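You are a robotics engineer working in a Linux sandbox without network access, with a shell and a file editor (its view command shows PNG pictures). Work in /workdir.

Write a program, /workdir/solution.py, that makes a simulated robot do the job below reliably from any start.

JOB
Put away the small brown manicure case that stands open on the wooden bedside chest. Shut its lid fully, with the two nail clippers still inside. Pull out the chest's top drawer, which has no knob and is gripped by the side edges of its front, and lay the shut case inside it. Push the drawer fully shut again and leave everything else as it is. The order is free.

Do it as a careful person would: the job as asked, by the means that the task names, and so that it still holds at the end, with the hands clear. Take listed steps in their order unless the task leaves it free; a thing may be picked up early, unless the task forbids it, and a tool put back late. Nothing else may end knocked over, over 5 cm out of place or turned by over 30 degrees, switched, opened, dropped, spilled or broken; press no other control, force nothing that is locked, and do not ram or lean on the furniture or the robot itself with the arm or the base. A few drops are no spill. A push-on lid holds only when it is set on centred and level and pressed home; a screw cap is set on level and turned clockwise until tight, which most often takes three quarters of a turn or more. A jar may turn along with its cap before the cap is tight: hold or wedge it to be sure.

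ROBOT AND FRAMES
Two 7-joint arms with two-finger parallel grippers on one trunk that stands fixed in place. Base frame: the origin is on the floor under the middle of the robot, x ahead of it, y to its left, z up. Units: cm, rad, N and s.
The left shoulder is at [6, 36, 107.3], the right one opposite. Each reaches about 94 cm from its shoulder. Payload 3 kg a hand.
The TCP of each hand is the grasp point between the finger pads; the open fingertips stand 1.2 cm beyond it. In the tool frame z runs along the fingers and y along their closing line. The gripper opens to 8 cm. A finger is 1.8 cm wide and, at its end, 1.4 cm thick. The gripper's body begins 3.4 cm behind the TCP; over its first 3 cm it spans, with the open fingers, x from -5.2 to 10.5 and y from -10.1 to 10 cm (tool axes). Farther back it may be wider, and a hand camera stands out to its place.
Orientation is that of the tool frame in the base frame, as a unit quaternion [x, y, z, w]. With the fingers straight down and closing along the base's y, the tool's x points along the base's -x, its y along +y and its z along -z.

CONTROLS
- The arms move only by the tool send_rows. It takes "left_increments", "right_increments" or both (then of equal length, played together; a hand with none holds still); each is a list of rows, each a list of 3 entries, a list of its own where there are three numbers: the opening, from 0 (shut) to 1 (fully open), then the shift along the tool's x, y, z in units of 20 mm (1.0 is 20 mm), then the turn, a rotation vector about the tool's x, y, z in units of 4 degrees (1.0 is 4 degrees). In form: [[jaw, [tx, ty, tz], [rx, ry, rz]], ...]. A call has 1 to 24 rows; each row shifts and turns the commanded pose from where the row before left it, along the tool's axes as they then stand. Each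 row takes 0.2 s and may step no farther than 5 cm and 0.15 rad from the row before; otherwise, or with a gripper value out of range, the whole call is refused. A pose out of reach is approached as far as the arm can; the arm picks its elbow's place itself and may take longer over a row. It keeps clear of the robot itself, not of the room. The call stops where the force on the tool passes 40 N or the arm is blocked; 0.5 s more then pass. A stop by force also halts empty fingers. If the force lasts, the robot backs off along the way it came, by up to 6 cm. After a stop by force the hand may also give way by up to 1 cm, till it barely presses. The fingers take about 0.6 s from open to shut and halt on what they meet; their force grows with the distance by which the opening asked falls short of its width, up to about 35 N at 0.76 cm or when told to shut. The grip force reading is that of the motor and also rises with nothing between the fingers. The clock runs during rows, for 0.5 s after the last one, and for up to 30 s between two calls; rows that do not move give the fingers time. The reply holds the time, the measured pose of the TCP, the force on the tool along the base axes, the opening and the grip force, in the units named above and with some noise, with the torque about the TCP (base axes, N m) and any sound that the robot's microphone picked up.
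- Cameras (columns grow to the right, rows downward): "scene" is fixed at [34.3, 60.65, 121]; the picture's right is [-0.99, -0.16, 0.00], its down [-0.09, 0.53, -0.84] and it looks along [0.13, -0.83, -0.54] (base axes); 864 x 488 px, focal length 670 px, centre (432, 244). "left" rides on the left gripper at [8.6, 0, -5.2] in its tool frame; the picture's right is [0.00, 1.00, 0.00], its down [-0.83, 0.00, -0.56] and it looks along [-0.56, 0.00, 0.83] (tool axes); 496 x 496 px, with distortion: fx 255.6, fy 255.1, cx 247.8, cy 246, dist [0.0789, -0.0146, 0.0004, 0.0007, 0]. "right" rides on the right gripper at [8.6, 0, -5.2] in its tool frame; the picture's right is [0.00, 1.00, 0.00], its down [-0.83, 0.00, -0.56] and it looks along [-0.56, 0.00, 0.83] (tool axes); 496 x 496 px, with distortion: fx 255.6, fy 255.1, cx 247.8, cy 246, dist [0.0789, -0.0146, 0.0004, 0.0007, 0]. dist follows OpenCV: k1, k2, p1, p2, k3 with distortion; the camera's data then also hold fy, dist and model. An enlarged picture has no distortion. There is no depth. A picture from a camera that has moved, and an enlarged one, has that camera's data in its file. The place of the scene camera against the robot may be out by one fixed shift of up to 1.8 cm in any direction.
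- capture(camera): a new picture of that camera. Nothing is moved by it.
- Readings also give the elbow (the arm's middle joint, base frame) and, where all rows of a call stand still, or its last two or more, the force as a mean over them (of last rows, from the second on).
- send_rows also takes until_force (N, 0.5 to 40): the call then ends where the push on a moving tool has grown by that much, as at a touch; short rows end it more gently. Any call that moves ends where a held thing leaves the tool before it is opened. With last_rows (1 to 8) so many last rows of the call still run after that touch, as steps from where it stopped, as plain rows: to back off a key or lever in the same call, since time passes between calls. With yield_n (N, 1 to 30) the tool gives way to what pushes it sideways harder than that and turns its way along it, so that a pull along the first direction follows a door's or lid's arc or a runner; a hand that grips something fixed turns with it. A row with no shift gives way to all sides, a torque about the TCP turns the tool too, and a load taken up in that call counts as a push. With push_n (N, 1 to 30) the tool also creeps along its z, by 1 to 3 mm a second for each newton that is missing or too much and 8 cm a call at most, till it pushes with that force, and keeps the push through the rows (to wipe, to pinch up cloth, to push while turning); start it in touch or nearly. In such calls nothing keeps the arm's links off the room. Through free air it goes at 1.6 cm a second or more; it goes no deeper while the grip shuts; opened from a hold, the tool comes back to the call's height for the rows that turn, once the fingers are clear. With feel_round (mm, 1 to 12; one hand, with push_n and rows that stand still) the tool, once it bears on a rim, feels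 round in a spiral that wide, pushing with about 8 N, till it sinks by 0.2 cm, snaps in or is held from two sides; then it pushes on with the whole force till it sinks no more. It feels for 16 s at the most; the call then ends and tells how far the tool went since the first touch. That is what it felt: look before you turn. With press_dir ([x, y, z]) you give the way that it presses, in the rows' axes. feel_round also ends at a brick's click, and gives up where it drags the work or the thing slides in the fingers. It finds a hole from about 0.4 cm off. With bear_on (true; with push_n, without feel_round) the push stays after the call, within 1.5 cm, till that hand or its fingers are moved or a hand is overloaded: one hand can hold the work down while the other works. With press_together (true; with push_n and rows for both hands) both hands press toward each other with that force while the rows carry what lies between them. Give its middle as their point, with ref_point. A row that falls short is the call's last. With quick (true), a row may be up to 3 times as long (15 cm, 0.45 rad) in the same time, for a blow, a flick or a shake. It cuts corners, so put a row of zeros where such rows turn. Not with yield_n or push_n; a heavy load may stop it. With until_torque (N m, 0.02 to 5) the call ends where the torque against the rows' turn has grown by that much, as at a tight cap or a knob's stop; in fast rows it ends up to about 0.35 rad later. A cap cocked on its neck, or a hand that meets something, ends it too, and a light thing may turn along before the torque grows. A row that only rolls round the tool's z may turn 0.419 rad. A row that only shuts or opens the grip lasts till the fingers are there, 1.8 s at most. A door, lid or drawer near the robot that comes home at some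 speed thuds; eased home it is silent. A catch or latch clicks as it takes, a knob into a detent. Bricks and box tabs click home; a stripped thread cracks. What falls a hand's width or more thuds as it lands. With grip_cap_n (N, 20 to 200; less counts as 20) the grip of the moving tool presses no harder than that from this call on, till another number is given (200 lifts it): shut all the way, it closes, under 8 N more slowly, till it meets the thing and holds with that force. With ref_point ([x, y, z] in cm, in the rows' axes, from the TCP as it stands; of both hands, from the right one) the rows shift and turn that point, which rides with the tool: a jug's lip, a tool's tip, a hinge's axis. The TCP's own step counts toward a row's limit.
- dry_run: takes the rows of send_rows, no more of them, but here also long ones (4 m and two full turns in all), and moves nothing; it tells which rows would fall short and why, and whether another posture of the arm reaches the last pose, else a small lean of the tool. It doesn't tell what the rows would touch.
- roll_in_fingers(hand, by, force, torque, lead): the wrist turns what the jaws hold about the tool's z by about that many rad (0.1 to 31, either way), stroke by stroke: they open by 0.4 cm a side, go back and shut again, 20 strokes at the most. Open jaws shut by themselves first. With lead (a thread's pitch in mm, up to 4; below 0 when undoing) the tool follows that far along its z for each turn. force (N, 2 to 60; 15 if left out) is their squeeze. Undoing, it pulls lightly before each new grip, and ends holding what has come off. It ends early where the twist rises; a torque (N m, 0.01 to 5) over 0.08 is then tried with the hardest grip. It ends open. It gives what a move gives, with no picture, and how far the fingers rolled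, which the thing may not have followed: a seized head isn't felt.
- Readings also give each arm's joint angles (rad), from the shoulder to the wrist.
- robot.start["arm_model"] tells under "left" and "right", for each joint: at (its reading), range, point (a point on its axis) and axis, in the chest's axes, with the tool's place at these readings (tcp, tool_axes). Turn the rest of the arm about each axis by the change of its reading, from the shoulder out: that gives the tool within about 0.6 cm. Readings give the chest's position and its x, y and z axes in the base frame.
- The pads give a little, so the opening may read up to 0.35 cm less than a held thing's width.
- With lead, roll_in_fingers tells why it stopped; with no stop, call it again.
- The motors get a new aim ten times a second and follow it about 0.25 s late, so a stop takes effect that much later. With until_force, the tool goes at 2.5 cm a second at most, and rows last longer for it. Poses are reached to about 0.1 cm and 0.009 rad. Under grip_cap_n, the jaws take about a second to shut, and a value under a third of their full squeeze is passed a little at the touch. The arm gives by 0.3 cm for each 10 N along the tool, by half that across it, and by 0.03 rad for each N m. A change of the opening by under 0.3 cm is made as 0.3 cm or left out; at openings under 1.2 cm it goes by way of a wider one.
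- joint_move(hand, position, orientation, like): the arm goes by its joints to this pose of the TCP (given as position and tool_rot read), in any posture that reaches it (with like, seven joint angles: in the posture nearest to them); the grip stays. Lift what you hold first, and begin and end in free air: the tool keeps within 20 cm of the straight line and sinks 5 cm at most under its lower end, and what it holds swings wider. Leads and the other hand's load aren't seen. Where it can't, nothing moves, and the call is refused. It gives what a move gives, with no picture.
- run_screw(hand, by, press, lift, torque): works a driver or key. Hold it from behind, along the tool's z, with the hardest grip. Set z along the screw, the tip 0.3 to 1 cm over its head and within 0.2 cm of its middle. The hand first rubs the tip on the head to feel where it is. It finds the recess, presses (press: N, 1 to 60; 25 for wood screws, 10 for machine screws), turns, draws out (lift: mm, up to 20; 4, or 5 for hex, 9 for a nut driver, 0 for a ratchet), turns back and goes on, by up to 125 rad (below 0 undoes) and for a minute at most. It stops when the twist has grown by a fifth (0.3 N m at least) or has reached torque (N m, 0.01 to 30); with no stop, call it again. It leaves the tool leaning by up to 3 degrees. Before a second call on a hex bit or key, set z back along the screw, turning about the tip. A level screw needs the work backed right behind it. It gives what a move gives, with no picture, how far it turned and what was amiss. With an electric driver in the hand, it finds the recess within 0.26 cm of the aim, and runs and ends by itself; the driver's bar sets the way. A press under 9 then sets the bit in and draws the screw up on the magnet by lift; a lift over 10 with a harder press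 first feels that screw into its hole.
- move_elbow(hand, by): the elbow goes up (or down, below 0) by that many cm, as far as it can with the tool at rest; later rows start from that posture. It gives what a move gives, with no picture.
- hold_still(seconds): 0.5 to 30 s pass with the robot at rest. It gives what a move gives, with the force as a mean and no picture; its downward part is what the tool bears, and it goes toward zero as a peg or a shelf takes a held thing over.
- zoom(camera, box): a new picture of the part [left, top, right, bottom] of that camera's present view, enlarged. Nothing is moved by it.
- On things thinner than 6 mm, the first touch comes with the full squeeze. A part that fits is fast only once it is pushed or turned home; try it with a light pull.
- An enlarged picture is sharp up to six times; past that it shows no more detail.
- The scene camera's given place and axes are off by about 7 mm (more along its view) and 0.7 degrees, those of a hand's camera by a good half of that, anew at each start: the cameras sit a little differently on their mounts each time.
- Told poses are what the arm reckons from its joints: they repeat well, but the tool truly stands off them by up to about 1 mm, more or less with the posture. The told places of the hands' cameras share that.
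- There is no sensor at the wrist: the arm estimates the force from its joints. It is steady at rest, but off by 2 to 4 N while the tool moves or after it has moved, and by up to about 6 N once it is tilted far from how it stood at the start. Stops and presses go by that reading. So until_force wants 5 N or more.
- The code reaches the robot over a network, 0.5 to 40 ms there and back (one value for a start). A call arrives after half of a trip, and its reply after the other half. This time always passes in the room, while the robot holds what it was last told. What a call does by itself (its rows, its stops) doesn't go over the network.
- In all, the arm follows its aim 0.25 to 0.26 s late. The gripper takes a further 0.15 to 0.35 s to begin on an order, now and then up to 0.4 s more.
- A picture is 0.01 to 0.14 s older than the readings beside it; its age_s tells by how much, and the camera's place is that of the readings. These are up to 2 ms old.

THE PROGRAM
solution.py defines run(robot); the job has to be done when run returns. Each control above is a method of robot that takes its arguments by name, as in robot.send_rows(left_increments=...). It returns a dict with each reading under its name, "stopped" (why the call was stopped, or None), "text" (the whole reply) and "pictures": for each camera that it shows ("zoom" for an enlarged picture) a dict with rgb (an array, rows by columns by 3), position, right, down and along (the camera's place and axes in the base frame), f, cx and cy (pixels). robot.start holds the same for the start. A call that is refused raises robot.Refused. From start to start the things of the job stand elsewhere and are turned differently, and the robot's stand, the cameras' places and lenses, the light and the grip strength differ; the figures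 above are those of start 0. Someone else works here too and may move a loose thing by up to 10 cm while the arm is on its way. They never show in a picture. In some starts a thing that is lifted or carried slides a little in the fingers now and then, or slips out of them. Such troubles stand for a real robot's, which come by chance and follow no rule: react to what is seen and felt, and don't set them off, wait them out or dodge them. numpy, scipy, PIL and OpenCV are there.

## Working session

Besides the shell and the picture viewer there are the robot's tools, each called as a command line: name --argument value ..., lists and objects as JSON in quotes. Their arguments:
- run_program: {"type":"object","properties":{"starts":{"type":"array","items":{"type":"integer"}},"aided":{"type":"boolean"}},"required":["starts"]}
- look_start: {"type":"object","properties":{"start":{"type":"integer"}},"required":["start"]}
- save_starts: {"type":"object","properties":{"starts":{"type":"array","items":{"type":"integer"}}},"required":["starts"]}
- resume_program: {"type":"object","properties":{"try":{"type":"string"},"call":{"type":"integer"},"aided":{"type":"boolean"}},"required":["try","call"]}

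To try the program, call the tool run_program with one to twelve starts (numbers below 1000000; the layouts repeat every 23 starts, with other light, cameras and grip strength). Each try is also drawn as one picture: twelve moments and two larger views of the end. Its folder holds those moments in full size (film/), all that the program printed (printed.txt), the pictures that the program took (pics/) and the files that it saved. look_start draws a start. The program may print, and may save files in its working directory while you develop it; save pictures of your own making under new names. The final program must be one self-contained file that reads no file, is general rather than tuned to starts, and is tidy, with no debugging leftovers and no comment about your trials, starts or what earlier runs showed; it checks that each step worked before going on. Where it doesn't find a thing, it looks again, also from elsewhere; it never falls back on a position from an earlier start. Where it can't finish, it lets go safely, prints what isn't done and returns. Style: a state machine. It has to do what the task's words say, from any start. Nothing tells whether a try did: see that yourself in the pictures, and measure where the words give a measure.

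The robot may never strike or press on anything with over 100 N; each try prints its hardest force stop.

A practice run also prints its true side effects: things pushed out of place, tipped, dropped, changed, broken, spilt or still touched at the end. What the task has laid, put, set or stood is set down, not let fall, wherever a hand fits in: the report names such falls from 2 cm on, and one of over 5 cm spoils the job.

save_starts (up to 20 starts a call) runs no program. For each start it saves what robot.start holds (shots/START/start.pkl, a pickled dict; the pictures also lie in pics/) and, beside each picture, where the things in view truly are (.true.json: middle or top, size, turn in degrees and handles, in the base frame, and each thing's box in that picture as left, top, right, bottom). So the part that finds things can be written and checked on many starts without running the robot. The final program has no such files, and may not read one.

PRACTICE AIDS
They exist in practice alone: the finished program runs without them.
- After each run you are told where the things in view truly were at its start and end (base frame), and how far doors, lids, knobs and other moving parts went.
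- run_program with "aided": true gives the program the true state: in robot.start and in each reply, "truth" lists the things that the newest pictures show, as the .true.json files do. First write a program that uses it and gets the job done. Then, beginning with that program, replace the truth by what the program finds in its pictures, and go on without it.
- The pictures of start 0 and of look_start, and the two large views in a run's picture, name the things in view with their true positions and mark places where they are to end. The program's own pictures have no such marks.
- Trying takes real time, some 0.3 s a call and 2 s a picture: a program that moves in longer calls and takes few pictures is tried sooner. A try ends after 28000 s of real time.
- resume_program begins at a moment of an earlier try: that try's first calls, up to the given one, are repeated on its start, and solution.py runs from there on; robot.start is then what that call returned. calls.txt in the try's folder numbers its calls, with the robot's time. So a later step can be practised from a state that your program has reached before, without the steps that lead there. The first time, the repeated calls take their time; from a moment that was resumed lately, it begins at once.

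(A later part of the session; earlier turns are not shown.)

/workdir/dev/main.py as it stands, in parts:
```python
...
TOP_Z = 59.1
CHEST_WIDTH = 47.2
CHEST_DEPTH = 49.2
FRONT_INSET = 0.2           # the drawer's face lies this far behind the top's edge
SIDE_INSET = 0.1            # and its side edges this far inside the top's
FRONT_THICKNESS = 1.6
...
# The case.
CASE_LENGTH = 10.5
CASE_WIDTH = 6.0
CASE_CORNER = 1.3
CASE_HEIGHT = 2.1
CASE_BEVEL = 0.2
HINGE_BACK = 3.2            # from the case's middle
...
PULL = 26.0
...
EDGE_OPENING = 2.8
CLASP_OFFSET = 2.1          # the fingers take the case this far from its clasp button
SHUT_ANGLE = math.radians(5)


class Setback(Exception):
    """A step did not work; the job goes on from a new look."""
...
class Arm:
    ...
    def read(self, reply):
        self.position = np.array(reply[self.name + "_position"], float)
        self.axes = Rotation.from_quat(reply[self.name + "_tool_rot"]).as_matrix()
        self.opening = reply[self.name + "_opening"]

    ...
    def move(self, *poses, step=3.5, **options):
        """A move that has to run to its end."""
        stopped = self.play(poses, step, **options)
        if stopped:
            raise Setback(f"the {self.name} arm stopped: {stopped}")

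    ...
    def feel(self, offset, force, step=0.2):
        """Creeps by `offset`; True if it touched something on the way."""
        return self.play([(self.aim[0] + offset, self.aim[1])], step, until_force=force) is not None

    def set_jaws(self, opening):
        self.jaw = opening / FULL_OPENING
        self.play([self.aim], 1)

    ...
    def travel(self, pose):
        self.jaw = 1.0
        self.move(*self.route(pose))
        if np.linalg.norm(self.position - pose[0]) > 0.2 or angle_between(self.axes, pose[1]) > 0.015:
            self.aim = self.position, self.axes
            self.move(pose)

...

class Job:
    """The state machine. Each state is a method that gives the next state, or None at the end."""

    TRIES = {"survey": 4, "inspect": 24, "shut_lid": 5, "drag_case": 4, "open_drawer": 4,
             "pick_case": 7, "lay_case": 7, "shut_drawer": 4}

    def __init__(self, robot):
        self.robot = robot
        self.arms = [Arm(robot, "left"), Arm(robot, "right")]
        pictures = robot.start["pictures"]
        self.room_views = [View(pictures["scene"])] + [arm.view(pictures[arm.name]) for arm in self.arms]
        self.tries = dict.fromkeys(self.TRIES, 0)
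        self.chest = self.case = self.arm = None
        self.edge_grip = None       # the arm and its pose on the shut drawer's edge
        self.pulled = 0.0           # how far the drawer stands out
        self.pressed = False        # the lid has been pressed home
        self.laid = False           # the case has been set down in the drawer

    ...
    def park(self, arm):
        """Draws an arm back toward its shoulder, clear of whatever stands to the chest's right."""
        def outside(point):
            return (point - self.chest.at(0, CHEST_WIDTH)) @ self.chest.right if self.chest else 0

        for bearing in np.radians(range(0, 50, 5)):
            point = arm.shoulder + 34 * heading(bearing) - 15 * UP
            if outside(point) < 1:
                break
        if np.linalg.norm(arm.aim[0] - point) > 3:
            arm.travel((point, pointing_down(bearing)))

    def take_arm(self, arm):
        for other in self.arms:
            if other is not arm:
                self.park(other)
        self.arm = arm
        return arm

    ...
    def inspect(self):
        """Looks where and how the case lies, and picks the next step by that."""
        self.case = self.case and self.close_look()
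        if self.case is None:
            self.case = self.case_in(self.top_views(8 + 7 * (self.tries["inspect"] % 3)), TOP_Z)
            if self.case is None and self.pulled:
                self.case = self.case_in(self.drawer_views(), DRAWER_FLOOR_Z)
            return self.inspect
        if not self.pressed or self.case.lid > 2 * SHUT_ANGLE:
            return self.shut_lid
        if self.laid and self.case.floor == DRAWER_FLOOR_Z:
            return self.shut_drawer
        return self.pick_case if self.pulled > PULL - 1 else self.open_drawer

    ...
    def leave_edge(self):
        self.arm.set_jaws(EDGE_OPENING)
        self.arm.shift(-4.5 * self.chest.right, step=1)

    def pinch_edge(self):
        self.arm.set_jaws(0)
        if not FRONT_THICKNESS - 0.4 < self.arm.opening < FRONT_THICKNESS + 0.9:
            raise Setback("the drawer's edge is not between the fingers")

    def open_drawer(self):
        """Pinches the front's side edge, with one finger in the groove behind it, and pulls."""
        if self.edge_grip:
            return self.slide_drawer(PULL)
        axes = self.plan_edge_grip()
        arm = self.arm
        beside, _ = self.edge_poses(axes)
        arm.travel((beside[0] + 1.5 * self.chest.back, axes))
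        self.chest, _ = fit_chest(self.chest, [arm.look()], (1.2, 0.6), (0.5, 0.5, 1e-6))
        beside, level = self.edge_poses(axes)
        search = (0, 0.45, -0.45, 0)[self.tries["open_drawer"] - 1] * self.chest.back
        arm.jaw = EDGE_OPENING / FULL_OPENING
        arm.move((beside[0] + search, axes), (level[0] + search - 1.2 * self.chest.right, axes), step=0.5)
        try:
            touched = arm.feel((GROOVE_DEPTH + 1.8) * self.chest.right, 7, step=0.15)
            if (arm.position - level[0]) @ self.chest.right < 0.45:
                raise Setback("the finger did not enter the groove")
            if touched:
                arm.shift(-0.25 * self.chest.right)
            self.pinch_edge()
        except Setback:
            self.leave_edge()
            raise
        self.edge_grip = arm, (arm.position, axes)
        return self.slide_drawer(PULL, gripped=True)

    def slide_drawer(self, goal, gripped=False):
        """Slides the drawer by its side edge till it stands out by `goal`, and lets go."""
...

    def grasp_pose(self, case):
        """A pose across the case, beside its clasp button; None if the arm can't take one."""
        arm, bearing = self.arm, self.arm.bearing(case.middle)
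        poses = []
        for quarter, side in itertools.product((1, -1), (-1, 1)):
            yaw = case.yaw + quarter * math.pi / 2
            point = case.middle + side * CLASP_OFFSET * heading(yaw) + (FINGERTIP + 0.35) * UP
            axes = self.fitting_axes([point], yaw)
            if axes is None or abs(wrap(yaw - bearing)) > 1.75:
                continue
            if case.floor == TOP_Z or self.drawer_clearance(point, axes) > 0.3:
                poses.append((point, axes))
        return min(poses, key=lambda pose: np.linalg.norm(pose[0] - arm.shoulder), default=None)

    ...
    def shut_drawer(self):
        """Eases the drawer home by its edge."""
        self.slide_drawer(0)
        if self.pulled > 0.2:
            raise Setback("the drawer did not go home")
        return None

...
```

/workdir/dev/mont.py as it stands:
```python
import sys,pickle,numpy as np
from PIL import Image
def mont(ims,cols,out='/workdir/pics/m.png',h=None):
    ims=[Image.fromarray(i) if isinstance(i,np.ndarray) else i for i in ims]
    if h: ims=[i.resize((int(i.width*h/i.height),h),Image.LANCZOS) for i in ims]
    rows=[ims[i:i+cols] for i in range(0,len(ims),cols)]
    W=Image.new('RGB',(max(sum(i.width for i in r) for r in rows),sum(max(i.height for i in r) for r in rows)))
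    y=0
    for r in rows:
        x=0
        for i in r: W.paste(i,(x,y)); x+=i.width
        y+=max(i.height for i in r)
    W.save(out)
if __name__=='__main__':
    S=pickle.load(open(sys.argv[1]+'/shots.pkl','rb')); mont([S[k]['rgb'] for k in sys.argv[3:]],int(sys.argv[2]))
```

```bash
cd /workdir/dev; python3 - <<'E'
s=open('main.py').read()
def rep(a,b,n=1):
    global s
    assert s.count(a)>=1,a
    s=s.replace(a,b)
rep("CHEST_WIDTH = 47.2","CHEST_WIDTH = 48.0");rep("CHEST_DEPTH = 49.2","CHEST_DEPTH = 49.4")
rep("SIDE_INSET = 0.1 ","SIDE_INSET = 0.2 ");rep("CASE_LENGTH = 10.5","CASE_LENGTH = 10.65");rep("CASE_WIDTH = 6.0","CASE_WIDTH = 6.25")
rep("CASE_CORNER = 1.3","CASE_CORNER = 1.4");rep("CASE_BEVEL = 0.2","CASE_BEVEL = 0.28")
rep("arm.shoulder + 34 * heading","arm.shoulder + 38 * heading")
rep("self.case.lid > 2 * SHUT_ANGLE","self.case.lid > SHUT_ANGLE");rep("math.radians(5)\n","math.radians(6)\n")
old=s[s.index("        self.edge_grip = arm, (arm.position, axes)"):s.index("    def grasp_pose")]
new='''        self.edge_grip = EdgeGrip(arm, axes, arm.position, arm.position)
        return self.pull_drawer()

    def take_edge_again(self):
        grip = self.edge_grip
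        arm = self.take_arm(grip.arm)
        arm.travel((grip.now - 4.5 * self.chest.right, grip.axes))
        try:
            if self.pulled < 4:
                arm.set_jaws(EDGE_OPENING)
            arm.move((grip.now - 0.1 * self.chest.right, grip.axes), step=0.5, until_force=10)
            self.pinch_edge()
        except Setback:
            self.leave_edge()
            raise

    def let_go_of_edge(self):
        """Notes where the drawer stands, as far as it is still held, and takes the hand away."""
        held = self.arm.opening > FRONT_THICKNESS - 0.4
        self.edge_grip = self.edge_grip._replace(now=self.arm.position)
        self.pulled = max(0.0, (self.edge_grip.home - self.arm.position) @ self.chest.back)
        self.leave_edge()
        if not held:
            raise Setback("the drawer's edge slipped from the fingers")

    def pull_drawer(self):
        """Pulls in stages, each from where the runners have led the hand, so that no side load builds up."""
        arm, grip, back = self.arm, self.edge_grip, self.chest.back
        try:
            for stage in (1.5, PULL / 3, PULL * 2 / 3, PULL):
                left = stage - (grip.home - arm.position) @ back
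                if left > 0:
                    arm.move((arm.position - left * back, grip.axes), step=1 if stage > 2 else 0.3)
        finally:
            self.let_go_of_edge()
        return self.inspect

'''
s=s.replace(old,new)
rep("""            return self.slide_drawer(PULL)
""","""            self.take_edge_again()
            return self.pull_drawer()
""")
rep("""        self.slide_drawer(0)
""","""        self.take_edge_again()
        arm, grip, back = self.arm, self.edge_grip, self.chest.back
        try:
            arm.move((grip.home - min(self.pulled, 2) * back - 0.1 * self.chest.right, grip.axes), step=1)
            arm.feel(((grip.home - arm.aim[0]) @ back + 0.5) * back, 10, step=0.15)
        finally:
            self.let_go_of_edge()
""")
rep('''class Job:
''','''class EdgeGrip(NamedTuple):
    """How the drawer's edge is held: the TCP's place with the drawer shut, and as it stands now."""
    arm: Arm
    axes: np.ndarray
    home: np.ndarray
    now: np.ndarray


class Job:
''')
rep("        self.edge_grip = None       # the arm and its pose on the shut drawer's edge\n","")
rep("self.chest = self.case = self.arm = None","self.chest = self.case = self.arm = self.edge_grip = None")
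open('main.py','w').write(s)
E
sed -i 's/c.halves()/c.parts()/' ana.py; cat main.py dbg.py > ../solution.py
```

```text
(no output)
```

run_program --starts '[0]' --aided true

```text
start 0: the program ran to its end; ended at 195 s after 102 calls; force stops 0; side effects: none; picture: runs/008_start0/film.png
truly, at the start (base frame, cm): brown manicure case lid middle [70.2, -23.9, 63.4], turned to 85.1 degrees (shut 0.0, open 180.0); bedside chest top drawer middle [78.9, -25.1, 47.0], slid to 0.0 (shut 0.0, open 33.0); manicure case middle [72.1, -26.9, 59.6], turned 32.0 degrees; drawer lock middle [61.4, -45.9, 52.9], turned to -0.0 degrees (shut 0.0, open 90.0); brown set large clipper elastic middle [71.6, -28.8, 59.7], slid to 0.24 (shut 0.0, open 0.6); large nail clipper middle [71.4, -28.9, 59.5], turned 32.0 degrees; brown set large nail clipper lever middle [71.9, -28.6, 59.8], turned to -0.0 degrees (shut 0.0, open 174.0); brown set large nail clipper jaw middle [71.8, -28.7, 59.7], turned to -0.0 degrees (shut 0.0, open 2.0); brown set small clipper elastic middle [70.1, -26.5, 59.7], slid to 0.24 (shut 0.0, open 0.6); brown set spare elastic middle [70.8, -27.6, 59.4], slid to -0.0 (shut 0.0, open 0.6); brown set small nail clipper lever middle [70.5, -26.3, 59.8], turned to -0.0 degrees (shut 0.0, open 174.0); brown set small nail clipper jaw middle [70.4, -26.4, 59.7], turned to -0.0 degrees (shut 0.0, open 2.0); brown case clasp button middle [73.7, -29.6, 59.9], slid to -0.0 (shut 0.0, open 0.2)
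truly, at the end (base frame, cm): brown manicure case lid middle [52.2, -25.4, 46.1], turned to 1.0 degrees (shut 0.0, open 180.0); bedside chest top drawer middle [53.0, -25.1, 47.0], slid to 25.96 (shut 0.0, open 33.0); manicure case middle [52.2, -25.5, 44.8], turned -1.0 degrees; inside of the bedside chest top drawer top [50.0, -25.7, 44.3], turned -90.0 degrees; drawer lock middle [35.4, -45.9, 52.9], turned to -0.0 degrees (shut 0.0, open 90.0)
truly, parts that move: brown manicure case lid turns from 0 (shut) to 180 (open) degrees: 85.1 at the start, 0 to 85.1 on the way, 1 at the end; bedside chest top drawer slides from 0 (shut) to 330 (open) mm: 0 at the start, 0 to 260.1 on the way, 259.6 at the end; drawer lock turns from 0 (shut) to 90 (open) degrees: -0 at the start, -0 to -0 on the way, -0 at the end; brown set large clipper elastic slides from 0 (shut) to 6 (open) mm: 2.4 at the start, 2.4 to 2.4 on the way, 2.4 at the end; brown set large nail clipper lever turns from 0 (shut) to 174 (open) degrees: -0 at the start, -0 to -0 on the way, -0 at the end; brown set large nail clipper jaw turns from 0 (shut) to 2 (open) degrees: -0 at the start, -0 to -0 on the way, -0 at the end; brown set small clipper elastic slides from 0 (shut) to 6 (open) mm: 2.4 at the start, 2.4 to 2.4 on the way, 2.4 at the end; brown set spare elastic slides from 0 (shut) to 6 (open) mm: -0 at the start, -0 to -0 on the way, -0 at the end
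shut_lid: the lid was not felt at its shut height
Not done: the drawer is not shut
```

```bash
cd /workdir/dev; wc -l main.py dbg.py; sed -n 1,480p main.py
```

```text
  939 main.py
   60 dbg.py
  999 total
"""Shuts the manicure case, lays it in the chest's top drawer and pushes the drawer home.

Lengths are in cm, angles in rad and forces in N; places are in the robot's base frame.
"""
import itertools
import math
from typing import NamedTuple

import cv2
import numpy as np
from scipy.ndimage import map_coordinates
from scipy.optimize import least_squares
from scipy.spatial.transform import Rotation

UP = np.array([0.0, 0.0, 1.0])

# The chest.
TOP_Z = 59.1
CHEST_WIDTH = 48.0
CHEST_DEPTH = 49.4
FRONT_INSET = 0.2           # the drawer's face lies this far behind the top's edge
SIDE_INSET = 0.2            # and its side edges this far inside the top's
FRONT_THICKNESS = 1.6
GROOVE_DEPTH = 1.4          # of the finger groove behind the front's side edge
DRAWER_WALL = 4.5           # from the chest's side to the drawer's inside
DRAWER_FLOOR_Z = 44.2

# The case.
CASE_LENGTH = 10.65
CASE_WIDTH = 6.25
CASE_CORNER = 1.4
CASE_HEIGHT = 2.1
CASE_BEVEL = 0.28
HINGE_BACK = 3.2            # from the case's middle
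HINGE_Z = 1.0
LID_LENGTH = HINGE_BACK + CASE_WIDTH / 2

# The arms, and their hands in tool axes.
WRIST_BACK = 20.7
WRIST_ASIDE = 8.8
MAX_STRETCH = 70.5          # from shoulder to wrist
FULL_OPENING = 8.0
FINGERTIP = 1.2
PAD_OUTLINE = np.array([(0.84, 4.05, 0.94), (0.84, 4.96, 0.94), (0.84, 4.96, -0.54),
                        (-0.96, 4.96, -0.54), (-0.96, 4.05, -0.54)])
PAD_NORMALS = np.array([(0, 0, 1), (0, 1, 0), (0, 0.7, -0.7), (0, 0, -1)])
FINGER_PIXELS = np.array([(90, 305), (170, 305), (170, 425), (70, 500), (0, 500), (0, 390)])
PALM_ROW = 450
HAND_HULL = np.array([(x, y, z) for x, half in ((-5.2, 2.5), (-3.2, 10.2), (3.2, 10.2), (10.6, 1.5))
                      for y in (-half, half) for z in (-3.4, -10.0)])

# How the job is done.
TRAVEL_Z = TOP_Z + 14
PULL = 26.0
EDGE_GRIP_Z = 54.6
EDGE_OPENING = 2.8
CLASP_OFFSET = 2.1          # the fingers take the case this far from its clasp button
SHUT_ANGLE = math.radians(6)


class Setback(Exception):
    """A step did not work; the job goes on from a new look."""


# ---------------------------------------------------------------- geometry

def heading(angle):
    return np.array([math.cos(angle), math.sin(angle), 0.0])


def unit(vector):
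    return vector / np.linalg.norm(vector)


def wrap(angle):
    return (angle + math.pi) % math.tau - math.pi


def turn(axis, angle):
    return Rotation.from_rotvec(np.asarray(axis) * angle).as_matrix()


def angle_between(first, second):
    return Rotation.from_matrix(first.T @ second).magnitude()


def pointing_down(yaw, lean=0.0):
    """Tool axes with the camera looking toward `yaw` and the fingers leaning that way."""
    return turn(UP, yaw) @ turn([0, 1, 0], -lean) @ np.diag([-1.0, 1.0, -1.0])


def climb(score, start, steps, halvings):
    """Pattern search for the highest score; gives that score and its place."""
    place, steps = np.array(start, float), np.array(steps, float)
    best = score(place)
    for _ in range(halvings):
        moved = True
        while moved:
            moved = False
            for step in np.vstack([np.diag(steps), -np.diag(steps)]):
                value = score(place + step) if step.any() else best
                if value > best:
                    place, best, moved = place + step, value, True
        steps /= 2
    return best, place


class Chest:
    """The chest, placed by the left front corner of its top and the heading of its depth."""

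    def __init__(self, x, y, yaw):
        self.x, self.y, self.yaw = x, y, yaw
        self.back, self.right = heading(yaw), heading(yaw - math.pi / 2)

    @classmethod
    def around(cls, x, y, yaw):
        corner = cls(x, y, yaw).at(-CHEST_DEPTH / 2, -CHEST_WIDTH / 2)
        return cls(corner[0], corner[1], yaw)

    def at(self, back, right, z=TOP_Z):
        return np.array([self.x, self.y, z]) + back * self.back + right * self.right

    def area(self, front, rear, inset, z):
        return np.array([self.at(front, inset, z), self.at(front, CHEST_WIDTH - inset, z),
                         self.at(rear, CHEST_WIDTH - inset, z), self.at(rear, inset, z)])

    def top(self, inset=0.0):
        return self.area(inset, CHEST_DEPTH - inset, inset, TOP_Z)

    def drawer_floor(self, pulled):
        return self.area(FRONT_INSET + FRONT_THICKNESS - pulled, 0, DRAWER_WALL, DRAWER_FLOOR_Z)

    def edges(self):
        """Each edge as its two ends and the normals of the two faces that meet in it."""
        top, normals = self.top(), (-self.back, self.right, self.back, -self.right)
        edges = [(top[i], top[(i + 1) % 4], UP, normals[i]) for i in range(4)]
        for right, normal in ((SIDE_INSET, -self.right), (CHEST_WIDTH - SIDE_INSET, self.right)):
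            ends = [self.at(FRONT_INSET, right, z) for z in (DRAWER_FLOOR_Z, EDGE_GRIP_Z + 1)]
            edges.append((*ends, -self.back, normal))
        return edges


CASE_OUTLINE = np.array([
    np.sign(heading(a)[:2]) * [CASE_WIDTH / 2 - CASE_CORNER, CASE_LENGTH / 2 - CASE_CORNER]
    + CASE_CORNER * heading(a)[:2] for a in np.radians(np.arange(11.25, 360, 22.5))])
HINGE_BOX = np.array(list(itertools.product((-3.4, -3.0), (-3.0, 3.0), (0.85, 1.2))))
CLASP_BOX = np.array(list(itertools.product((3.0, 3.6), (-0.55, 0.55), (0.7, 0.95))))


class Case(NamedTuple):
    """The case: its middle, the heading from hinge to clasp, the lid's angle, what it stands on."""
    x: float
    y: float
    yaw: float
    lid: float
    floor: float

    @property
    def middle(self):
        return np.array([self.x, self.y, self.floor])

    def parts(self):
        """Points that span the tray, the lid, the hinge and the clasp button."""
        def ring(z, inset):
            size = np.array([CASE_WIDTH, CASE_LENGTH])
            return np.column_stack([CASE_OUTLINE * (1 - 2 * inset / size), np.full(len(CASE_OUTLINE), z)])

        hinge = np.array([-HINGE_BACK, 0, HINGE_Z])
        tray = np.vstack([ring(0.1, CASE_BEVEL), ring(HINGE_Z, 0)])
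        lid = np.vstack([ring(HINGE_Z, 0), ring(CASE_HEIGHT, CASE_BEVEL)])
        lid = (lid - hinge) @ turn([0, 1, 0], -self.lid).T + hinge
        axes = turn(UP, self.yaw)
        return [part @ axes.T + self.middle for part in (tray, lid, HINGE_BOX, CLASP_BOX)]


# ---------------------------------------------------------------- seeing

def polygon_mask(shape, pixels):
    mask = np.zeros(shape, np.uint8)
    corners = np.round(np.clip(pixels, -3e4, 3e4) * 16).astype(np.int32)
    return cv2.fillConvexPoly(mask, cv2.convexHull(corners), 1, shift=4) > 0


def sample(image, pixels):
    return map_coordinates(image.astype(np.float32, copy=False),
                           [pixels[..., 1], pixels[..., 0]], order=1)


class View:
    """A picture without distortion, with its camera. Hand pictures are taken with open jaws."""

    def __init__(self, picture, shift=0.0):
        self.on_hand = "dist" in picture
        self.focal = np.array([picture["f"], picture.get("fy", picture["f"])])
        self.centre = np.array([picture["cx"], picture["cy"]])
        self.eye = np.asarray(picture["position"], float) + shift
        self.axes = np.array([picture["right"], picture["down"], picture["along"]], float)
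        rgb = np.ascontiguousarray(picture["rgb"])
        self.shape = rgb.shape[:2]
        self.seen = np.ones(self.shape, bool)
        self.clear = self.seen
        if self.on_hand:
            lens = np.eye(3)
            lens[:2] = np.column_stack([np.diag(self.focal), self.centre])
            dist = np.asarray(picture["dist"], float)
            rgb = cv2.undistort(rgb, lens, dist)
            inside = cv2.undistort(self.seen.astype(np.uint8), lens, dist)
            self.seen = cv2.erode(inside, np.ones((5, 5), np.uint8)) > 0
            self.clear = self.seen.copy()
            self.clear[PALM_ROW:] = False
            for finger in (FINGER_PIXELS, FINGER_PIXELS * [-1, 1] + [self.shape[1], 0]):
                self.clear &= ~polygon_mask(self.shape, finger)
        self.rgb = cv2.GaussianBlur(rgb.astype(np.float32), (0, 0), 0.8) + 6
        self.redness = np.log(self.rgb[..., 0] / self.rgb[..., 1])

    def project(self, points):
        local = (points - self.eye) @ self.axes.T
        return local[..., :2] / np.maximum(local[..., 2:], 0.5) * self.focal + self.centre

    def on_level(self, pixel, z):
        ray = np.append((pixel - self.centre) / self.focal, 1) @ self.axes
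        return self.eye + ray * (z - self.eye[2]) / ray[2]

    def mask(self, points, shrink=1):
        shape = self.shape[0] // shrink, self.shape[1] // shrink
        return polygon_mask(shape, (self.project(points) + 0.5) / shrink - 0.5)


def shrunk(image, shrink):
    size = image.shape[1] // shrink, image.shape[0] // shrink
    return cv2.resize(image.astype(np.float32), size, interpolation=cv2.INTER_AREA)


def camera_shift(view, position, axes):
    """How far a hand camera sits off its told place (tool axes), from the dark finger pads.

    Gives how well the pads' outline matched, and the shift.
    """
    points = np.vstack([np.linspace(a, b, 8)[1:-1] for a, b in zip(PAD_OUTLINE, PAD_OUTLINE[1:])])
    normals = np.repeat(PAD_NORMALS, 6, axis=0)
    points, normals = (np.vstack([half, half * [1, -1, 1]]) for half in (points, normals))
    brightness = np.log(view.rgb.max(axis=2))

    def contrast(shift, width):
        outer, inner = (
            sample(brightness, view.project((points + side * normals - shift[..., None, :]) @ axes.T + position))
            for side in (width, -width))
        return np.tanh((outer - inner) / 0.8).mean(axis=-1)

    grid = np.array(list(itertools.product(np.linspace(-1.2, 1.2, 21), repeat=3)))
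    start = grid[np.argmax(contrast(grid, 0.12))]
    return climb(lambda shift: contrast(shift, 0.06), start, (0.06, 0.06, 0.06), 4)


def drawer_gaps(chest, views):
    """How clearly dark lines between drawers run across the face taken for the front."""
    face = np.array([[chest.at(0, right * CHEST_WIDTH, z) for right in np.linspace(0.2, 0.8, 60)]
                     for z in np.arange(10, 52, 0.25)])
    best = 0.0
    for view in views:
        if unit(face.mean(axis=(0, 1)) - view.eye) @ chest.back < 0.15:
            continue
        pixels = view.project(face)
        wood = (sample(view.clear & (view.redness > 0.2), pixels) > 0.5).astype(np.uint8)
        brightness = cv2.blur(np.log(sample(view.rgb[..., 0], pixels) + 1), (9, 1))
        lines = cv2.morphologyEx(brightness, cv2.MORPH_BLACKHAT, np.ones((11, 1), np.uint8))
        lines *= cv2.erode(wood, np.ones((13, 5), np.uint8))
        best = max(best, np.median(lines.max(axis=0)))
    return best


def find_chest(views):
    """Places the chest to a few cm by its red-brown outline; None if it isn't in the views."""
    shrink, maps = 4, []
    for view in views:
        wood = np.clip((view.redness - 0.3) / 0.15, 0, 1) * view.seen
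        other = (1 - wood) * view.clear
        # The arms may hide the chest from the scene camera, so its misses count for little.
        trust, miss = (1.0, 0.9) if view.on_hand else (0.4, 0.08)
        maps.append((view, shrunk(trust * (wood - 0.1 * other), shrink), shrunk(miss * other, shrink)))

    def score(place):
        top = Chest.around(*place).top()
        body = np.vstack([top, top * [1, 1, 0]])
        return sum(gain[view.mask(body, shrink)].sum() - loss[view.mask(top, shrink)].sum()
                   for view, gain, loss in maps)

    grid = itertools.product(range(50, 120, 7), range(-77, 78, 7), np.radians(range(-30, 60, 15)))
    fits = [climb(score, seed, (4, 4, 0.1), 5) for seed in sorted(grid, key=score)[-10:]]
    best, (x, y, yaw) = max(fits, key=lambda fit: fit[0])
    if best < 1000:
        return None
    turns = [Chest.around(x, y, wrap(yaw + quarter * math.pi / 2)) for quarter in range(4)]
    away = unit(np.array([x, y, 0.0]))
    return max(turns, key=lambda chest: drawer_gaps(chest, views) + 0.2 * chest.back @ away)


def edge_points(chest, view, reach):
    """Where wood ends within `reach` of the chest's outline: (edge's index, pixels) pairs."""
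    warmth = view.rgb[..., 0] - view.rgb[..., 1]
    found = []
    for index, (start, end, *faces) in enumerate(chest.edges()):
        heights = [(view.eye - start) @ face for face in faces]
        if min(heights) > -1 or max(heights) < 1:
            continue
        along = unit(np.subtract(*view.project(np.array([end, start]))))
        pixels = []
        for point in np.linspace(start, end, 60)[2:-2]:
            depth = (point - view.eye) @ view.axes[2]
            if depth < 3:
                continue
            middle, outside = view.project(np.array([point, point + 0.1 * sum(faces)]))
            across = np.array([-along[1], along[0]])
            across *= np.sign(across @ (outside - middle))
            span = int(reach * view.focal[0] / depth) + 5
            line = middle + np.arange(-span, span + 1)[:, None] * across
            clear, redness = sample(view.clear, line) > 0.99, sample(view.redness, line)
            ends = [i for i in range(4, len(line) - 4) if clear[i - 4:i + 5].all()
                    and redness[i - 4:i - 1].min() > 0.35 and redness[i + 2:i + 5].max() < 0.2
                    and redness[i] < 0.3 <= redness[i - 1]]
            if ends:
                window = line[ends[-1] - 4:ends[-1] + 5]
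                profile = sample(warmth, window)
                share = np.clip((profile - profile[-2:].mean()) / (profile[:2].mean() - profile[-2:].mean()), 0, 1)
                pixels.append(window[0] + (share.sum() - 0.5) * across)
        if len(pixels) >= 4:
            found.append((index, np.array(pixels)))
    return found


def fit_chest(chest, views, reaches, leeway):
    """Fits the chest's outline to the wood's edges, with this much leeway in x, y and yaw.

    Gives the chest and the indices of the edges that agree with it.
    """
    agreeing = set()
    for reach in reaches:
        found = [(view, *edge) for view in views for edge in edge_points(chest, view, reach)]
        before = np.array([chest.x, chest.y, chest.yaw])

        def misses(place):
            edges, result = Chest(*place).edges(), []
            for view, index, pixels in found:
                plane = view.axes @ np.cross(*(end - view.eye for end in edges[index][:2]))
                offsets = (pixels - view.centre) / view.focal @ plane[:2] + plane[2]
                result.append(offsets / np.linalg.norm(plane[:2] / view.focal))
            return result

        def residuals(step):
            return np.concatenate([step, *misses(before + step * leeway)])

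        place = before + least_squares(residuals, np.zeros(3), loss="soft_l1").x * leeway
        agreeing = {index for (_, index, _), miss in zip(found, misses(place)) if np.median(abs(miss)) < 5}
        chest = Chest(*place)
    return chest, agreeing


def case_evidence(view, surface):
    """Per pixel of a wooden surface: toward 1 for the case, toward -1 for wood, 0 if unseen."""
    region = view.mask(surface) & view.clear
    if region.sum() < 2000:
        return np.zeros(view.shape, np.float32)
    red = view.rgb[..., 0]
    grey = (0.68 - view.redness / max(np.median(view.redness[region]), 0.4)) / 0.12
    dark = (0.3 - red / np.median(red[region])) / 0.08
    return np.clip(np.maximum(grey, dark), -1, 1) * region


def fit_case(views, surface, guess=None):
    """Fits the case's outline to what is not wood on a surface, near `guess` if there is one.

    Gives the case and the overlap of the two outlines, or None and 0.
    """
    floor, shrink = surface[0, 2], 2
    evidence = [case_evidence(view, surface) for view in views]
    maps = [shrunk(image, shrink) for image in evidence]

    def outlines(place, shrink):
        parts = Case(*place, floor).parts()
        return [np.logical_or.reduce([view.mask(part, shrink) for part in parts]) for view in views]

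    def score(place, maps=maps, shrink=shrink):
        if not 0 <= place[3] <= math.pi:
            return -math.inf
        return sum(image[outline].sum() for image, outline in zip(maps, outlines(place, shrink)))

    if guess is not None:
        seeds = [guess[:4]]
    else:
        seeds = []
        for view, image in zip(views, evidence):
            solid = cv2.morphologyEx((image > 0).astype(np.uint8), cv2.MORPH_OPEN, np.ones((7, 7), np.uint8))
            _, _, stats, middles = cv2.connectedComponentsWithStats(solid)
            for blob in np.argsort(-stats[1:, cv2.CC_STAT_AREA])[:2] + 1:
                for yaw, lid in itertools.product(np.radians(range(0, 360, 20)), (0.0, 0.8, 1.5, 2.2)):
                    bulk = np.vstack(Case(0, 0, yaw, lid, floor).parts()[:2]).mean(axis=0)
                    x, y, _ = view.on_level(middles[blob], bulk[2]) - bulk
                    seeds.append((x, y, yaw, lid))
        seeds = sorted(seeds, key=score)[-12:]
    if not seeds:
        return None, 0.0
    _, place = max((climb(score, seed, (0.8, 0.8, 0.16, 0.16), 3) for seed in seeds), key=lambda fit: fit[0])
    _, place = climb(lambda place: score(place, evidence, 1), place, (0.2, 0.2, 0.04, 0.08), 4)

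    both = either = 0
    for image, outline in zip(evidence, outlines(place, 1)):
        near = cv2.dilate(outline.astype(np.uint8), np.ones((21, 21), np.uint8)) > 0
        both += (outline & (image > 0)).sum()
        either += (outline & (image != 0) | near & (image > 0)).sum()
    return (Case(*place, floor), both / either) if both > 800 else (None, 0.0)


# ---------------------------------------------------------------- moving

class Arm:
    """One arm: moves along poses, each a pair of the TCP's place and the tool's axes."""

    def __init__(self, robot, name):
        self.robot, self.name = robot, name
        self.shoulder = np.add(robot.start["chest position"], robot.start["arm_model"][name]["point"][0])
        self.read(robot.start)
        self.aim = self.position, self.axes
        self.jaw = min(self.opening / FULL_OPENING, 1.0)
        self.pad_match, self.camera_shift = 0.3, np.zeros(3)
        self.heard = ""

    def read(self, reply):
        self.position = np.array(reply[self.name + "_position"], float)
        self.axes = Rotation.from_quat(reply[self.name + "_tool_rot"]).as_matrix()
        self.opening = reply[self.name + "_opening"]

    def bearing(self, point):
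        x, y, _ = point - self.shoulder
        return math.atan2(y, x)

    def within_stretch(self, poses, limit=MAX_STRETCH):
        for point, axes in poses:
            x, y, z = (point - self.shoulder) @ axes
            if math.hypot(z - WRIST_BACK, math.hypot(x, y) - WRIST_ASIDE) > limit:
                return False
        return True

    def rows(self, poses, step, swing):
        """Rows along straight lines from the present aim, and the aim after each of them."""
        (point, axes), rows, aims = self.aim, [], []
        for goal, goal_axes in poses:
            spin = Rotation.from_matrix(axes.T @ goal_axes).as_rotvec()
            count = max(1, math.ceil(max(np.linalg.norm(goal - point) / step, np.linalg.norm(spin) / swing)))
            shift, spin = (goal - point) / count, spin / count
            for _ in range(count):
                rows.append([self.jaw, (shift @ axes / 2).tolist(), (np.degrees(spin) / 4).tolist()])
                point, axes = point + shift, axes @ turn(spin, 1)
                aims.append((point, axes))
        return rows, aims

    def play(self, poses, step, swing=0.12, **options):
        """Moves along the poses; gives why the arm stopped short, or None."""
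        rows, aims = self.rows(poses, step, swing)
        for first in range(0, len(rows), 24):
            reply = self.robot.send_rows(**{self.name + "_increments": rows[first:first + 24]}, **options)
            self.read(reply)
            self.heard += "".join(line for line in reply["text"].splitlines() if line.startswith("heard"))
            self.aim = aims[:first + 24][-1]
            if reply["stopped"] or np.linalg.norm(self.position - self.aim[0]) > 1:
                self.aim = self.position, self.axes
                return reply["stopped"] or "it fell short"
        return None

    def move(self, *poses, step=3.5, **options):
        """A move that has to run to its end."""
        stopped = self.play(poses, step, **options)
        if stopped:
            raise Setback(f"the {self.name} arm stopped: {stopped}")

    def shift(self, offset, **options):
        self.move((self.aim[0] + offset, self.aim[1]), **options)

    def feel(self, offset, force, step=0.2):
        """Creeps by `offset`; True if it touched something on the way."""
        return self.play([(self.aim[0] + offset, self.aim[1])], step, until_force=force) is not None
```

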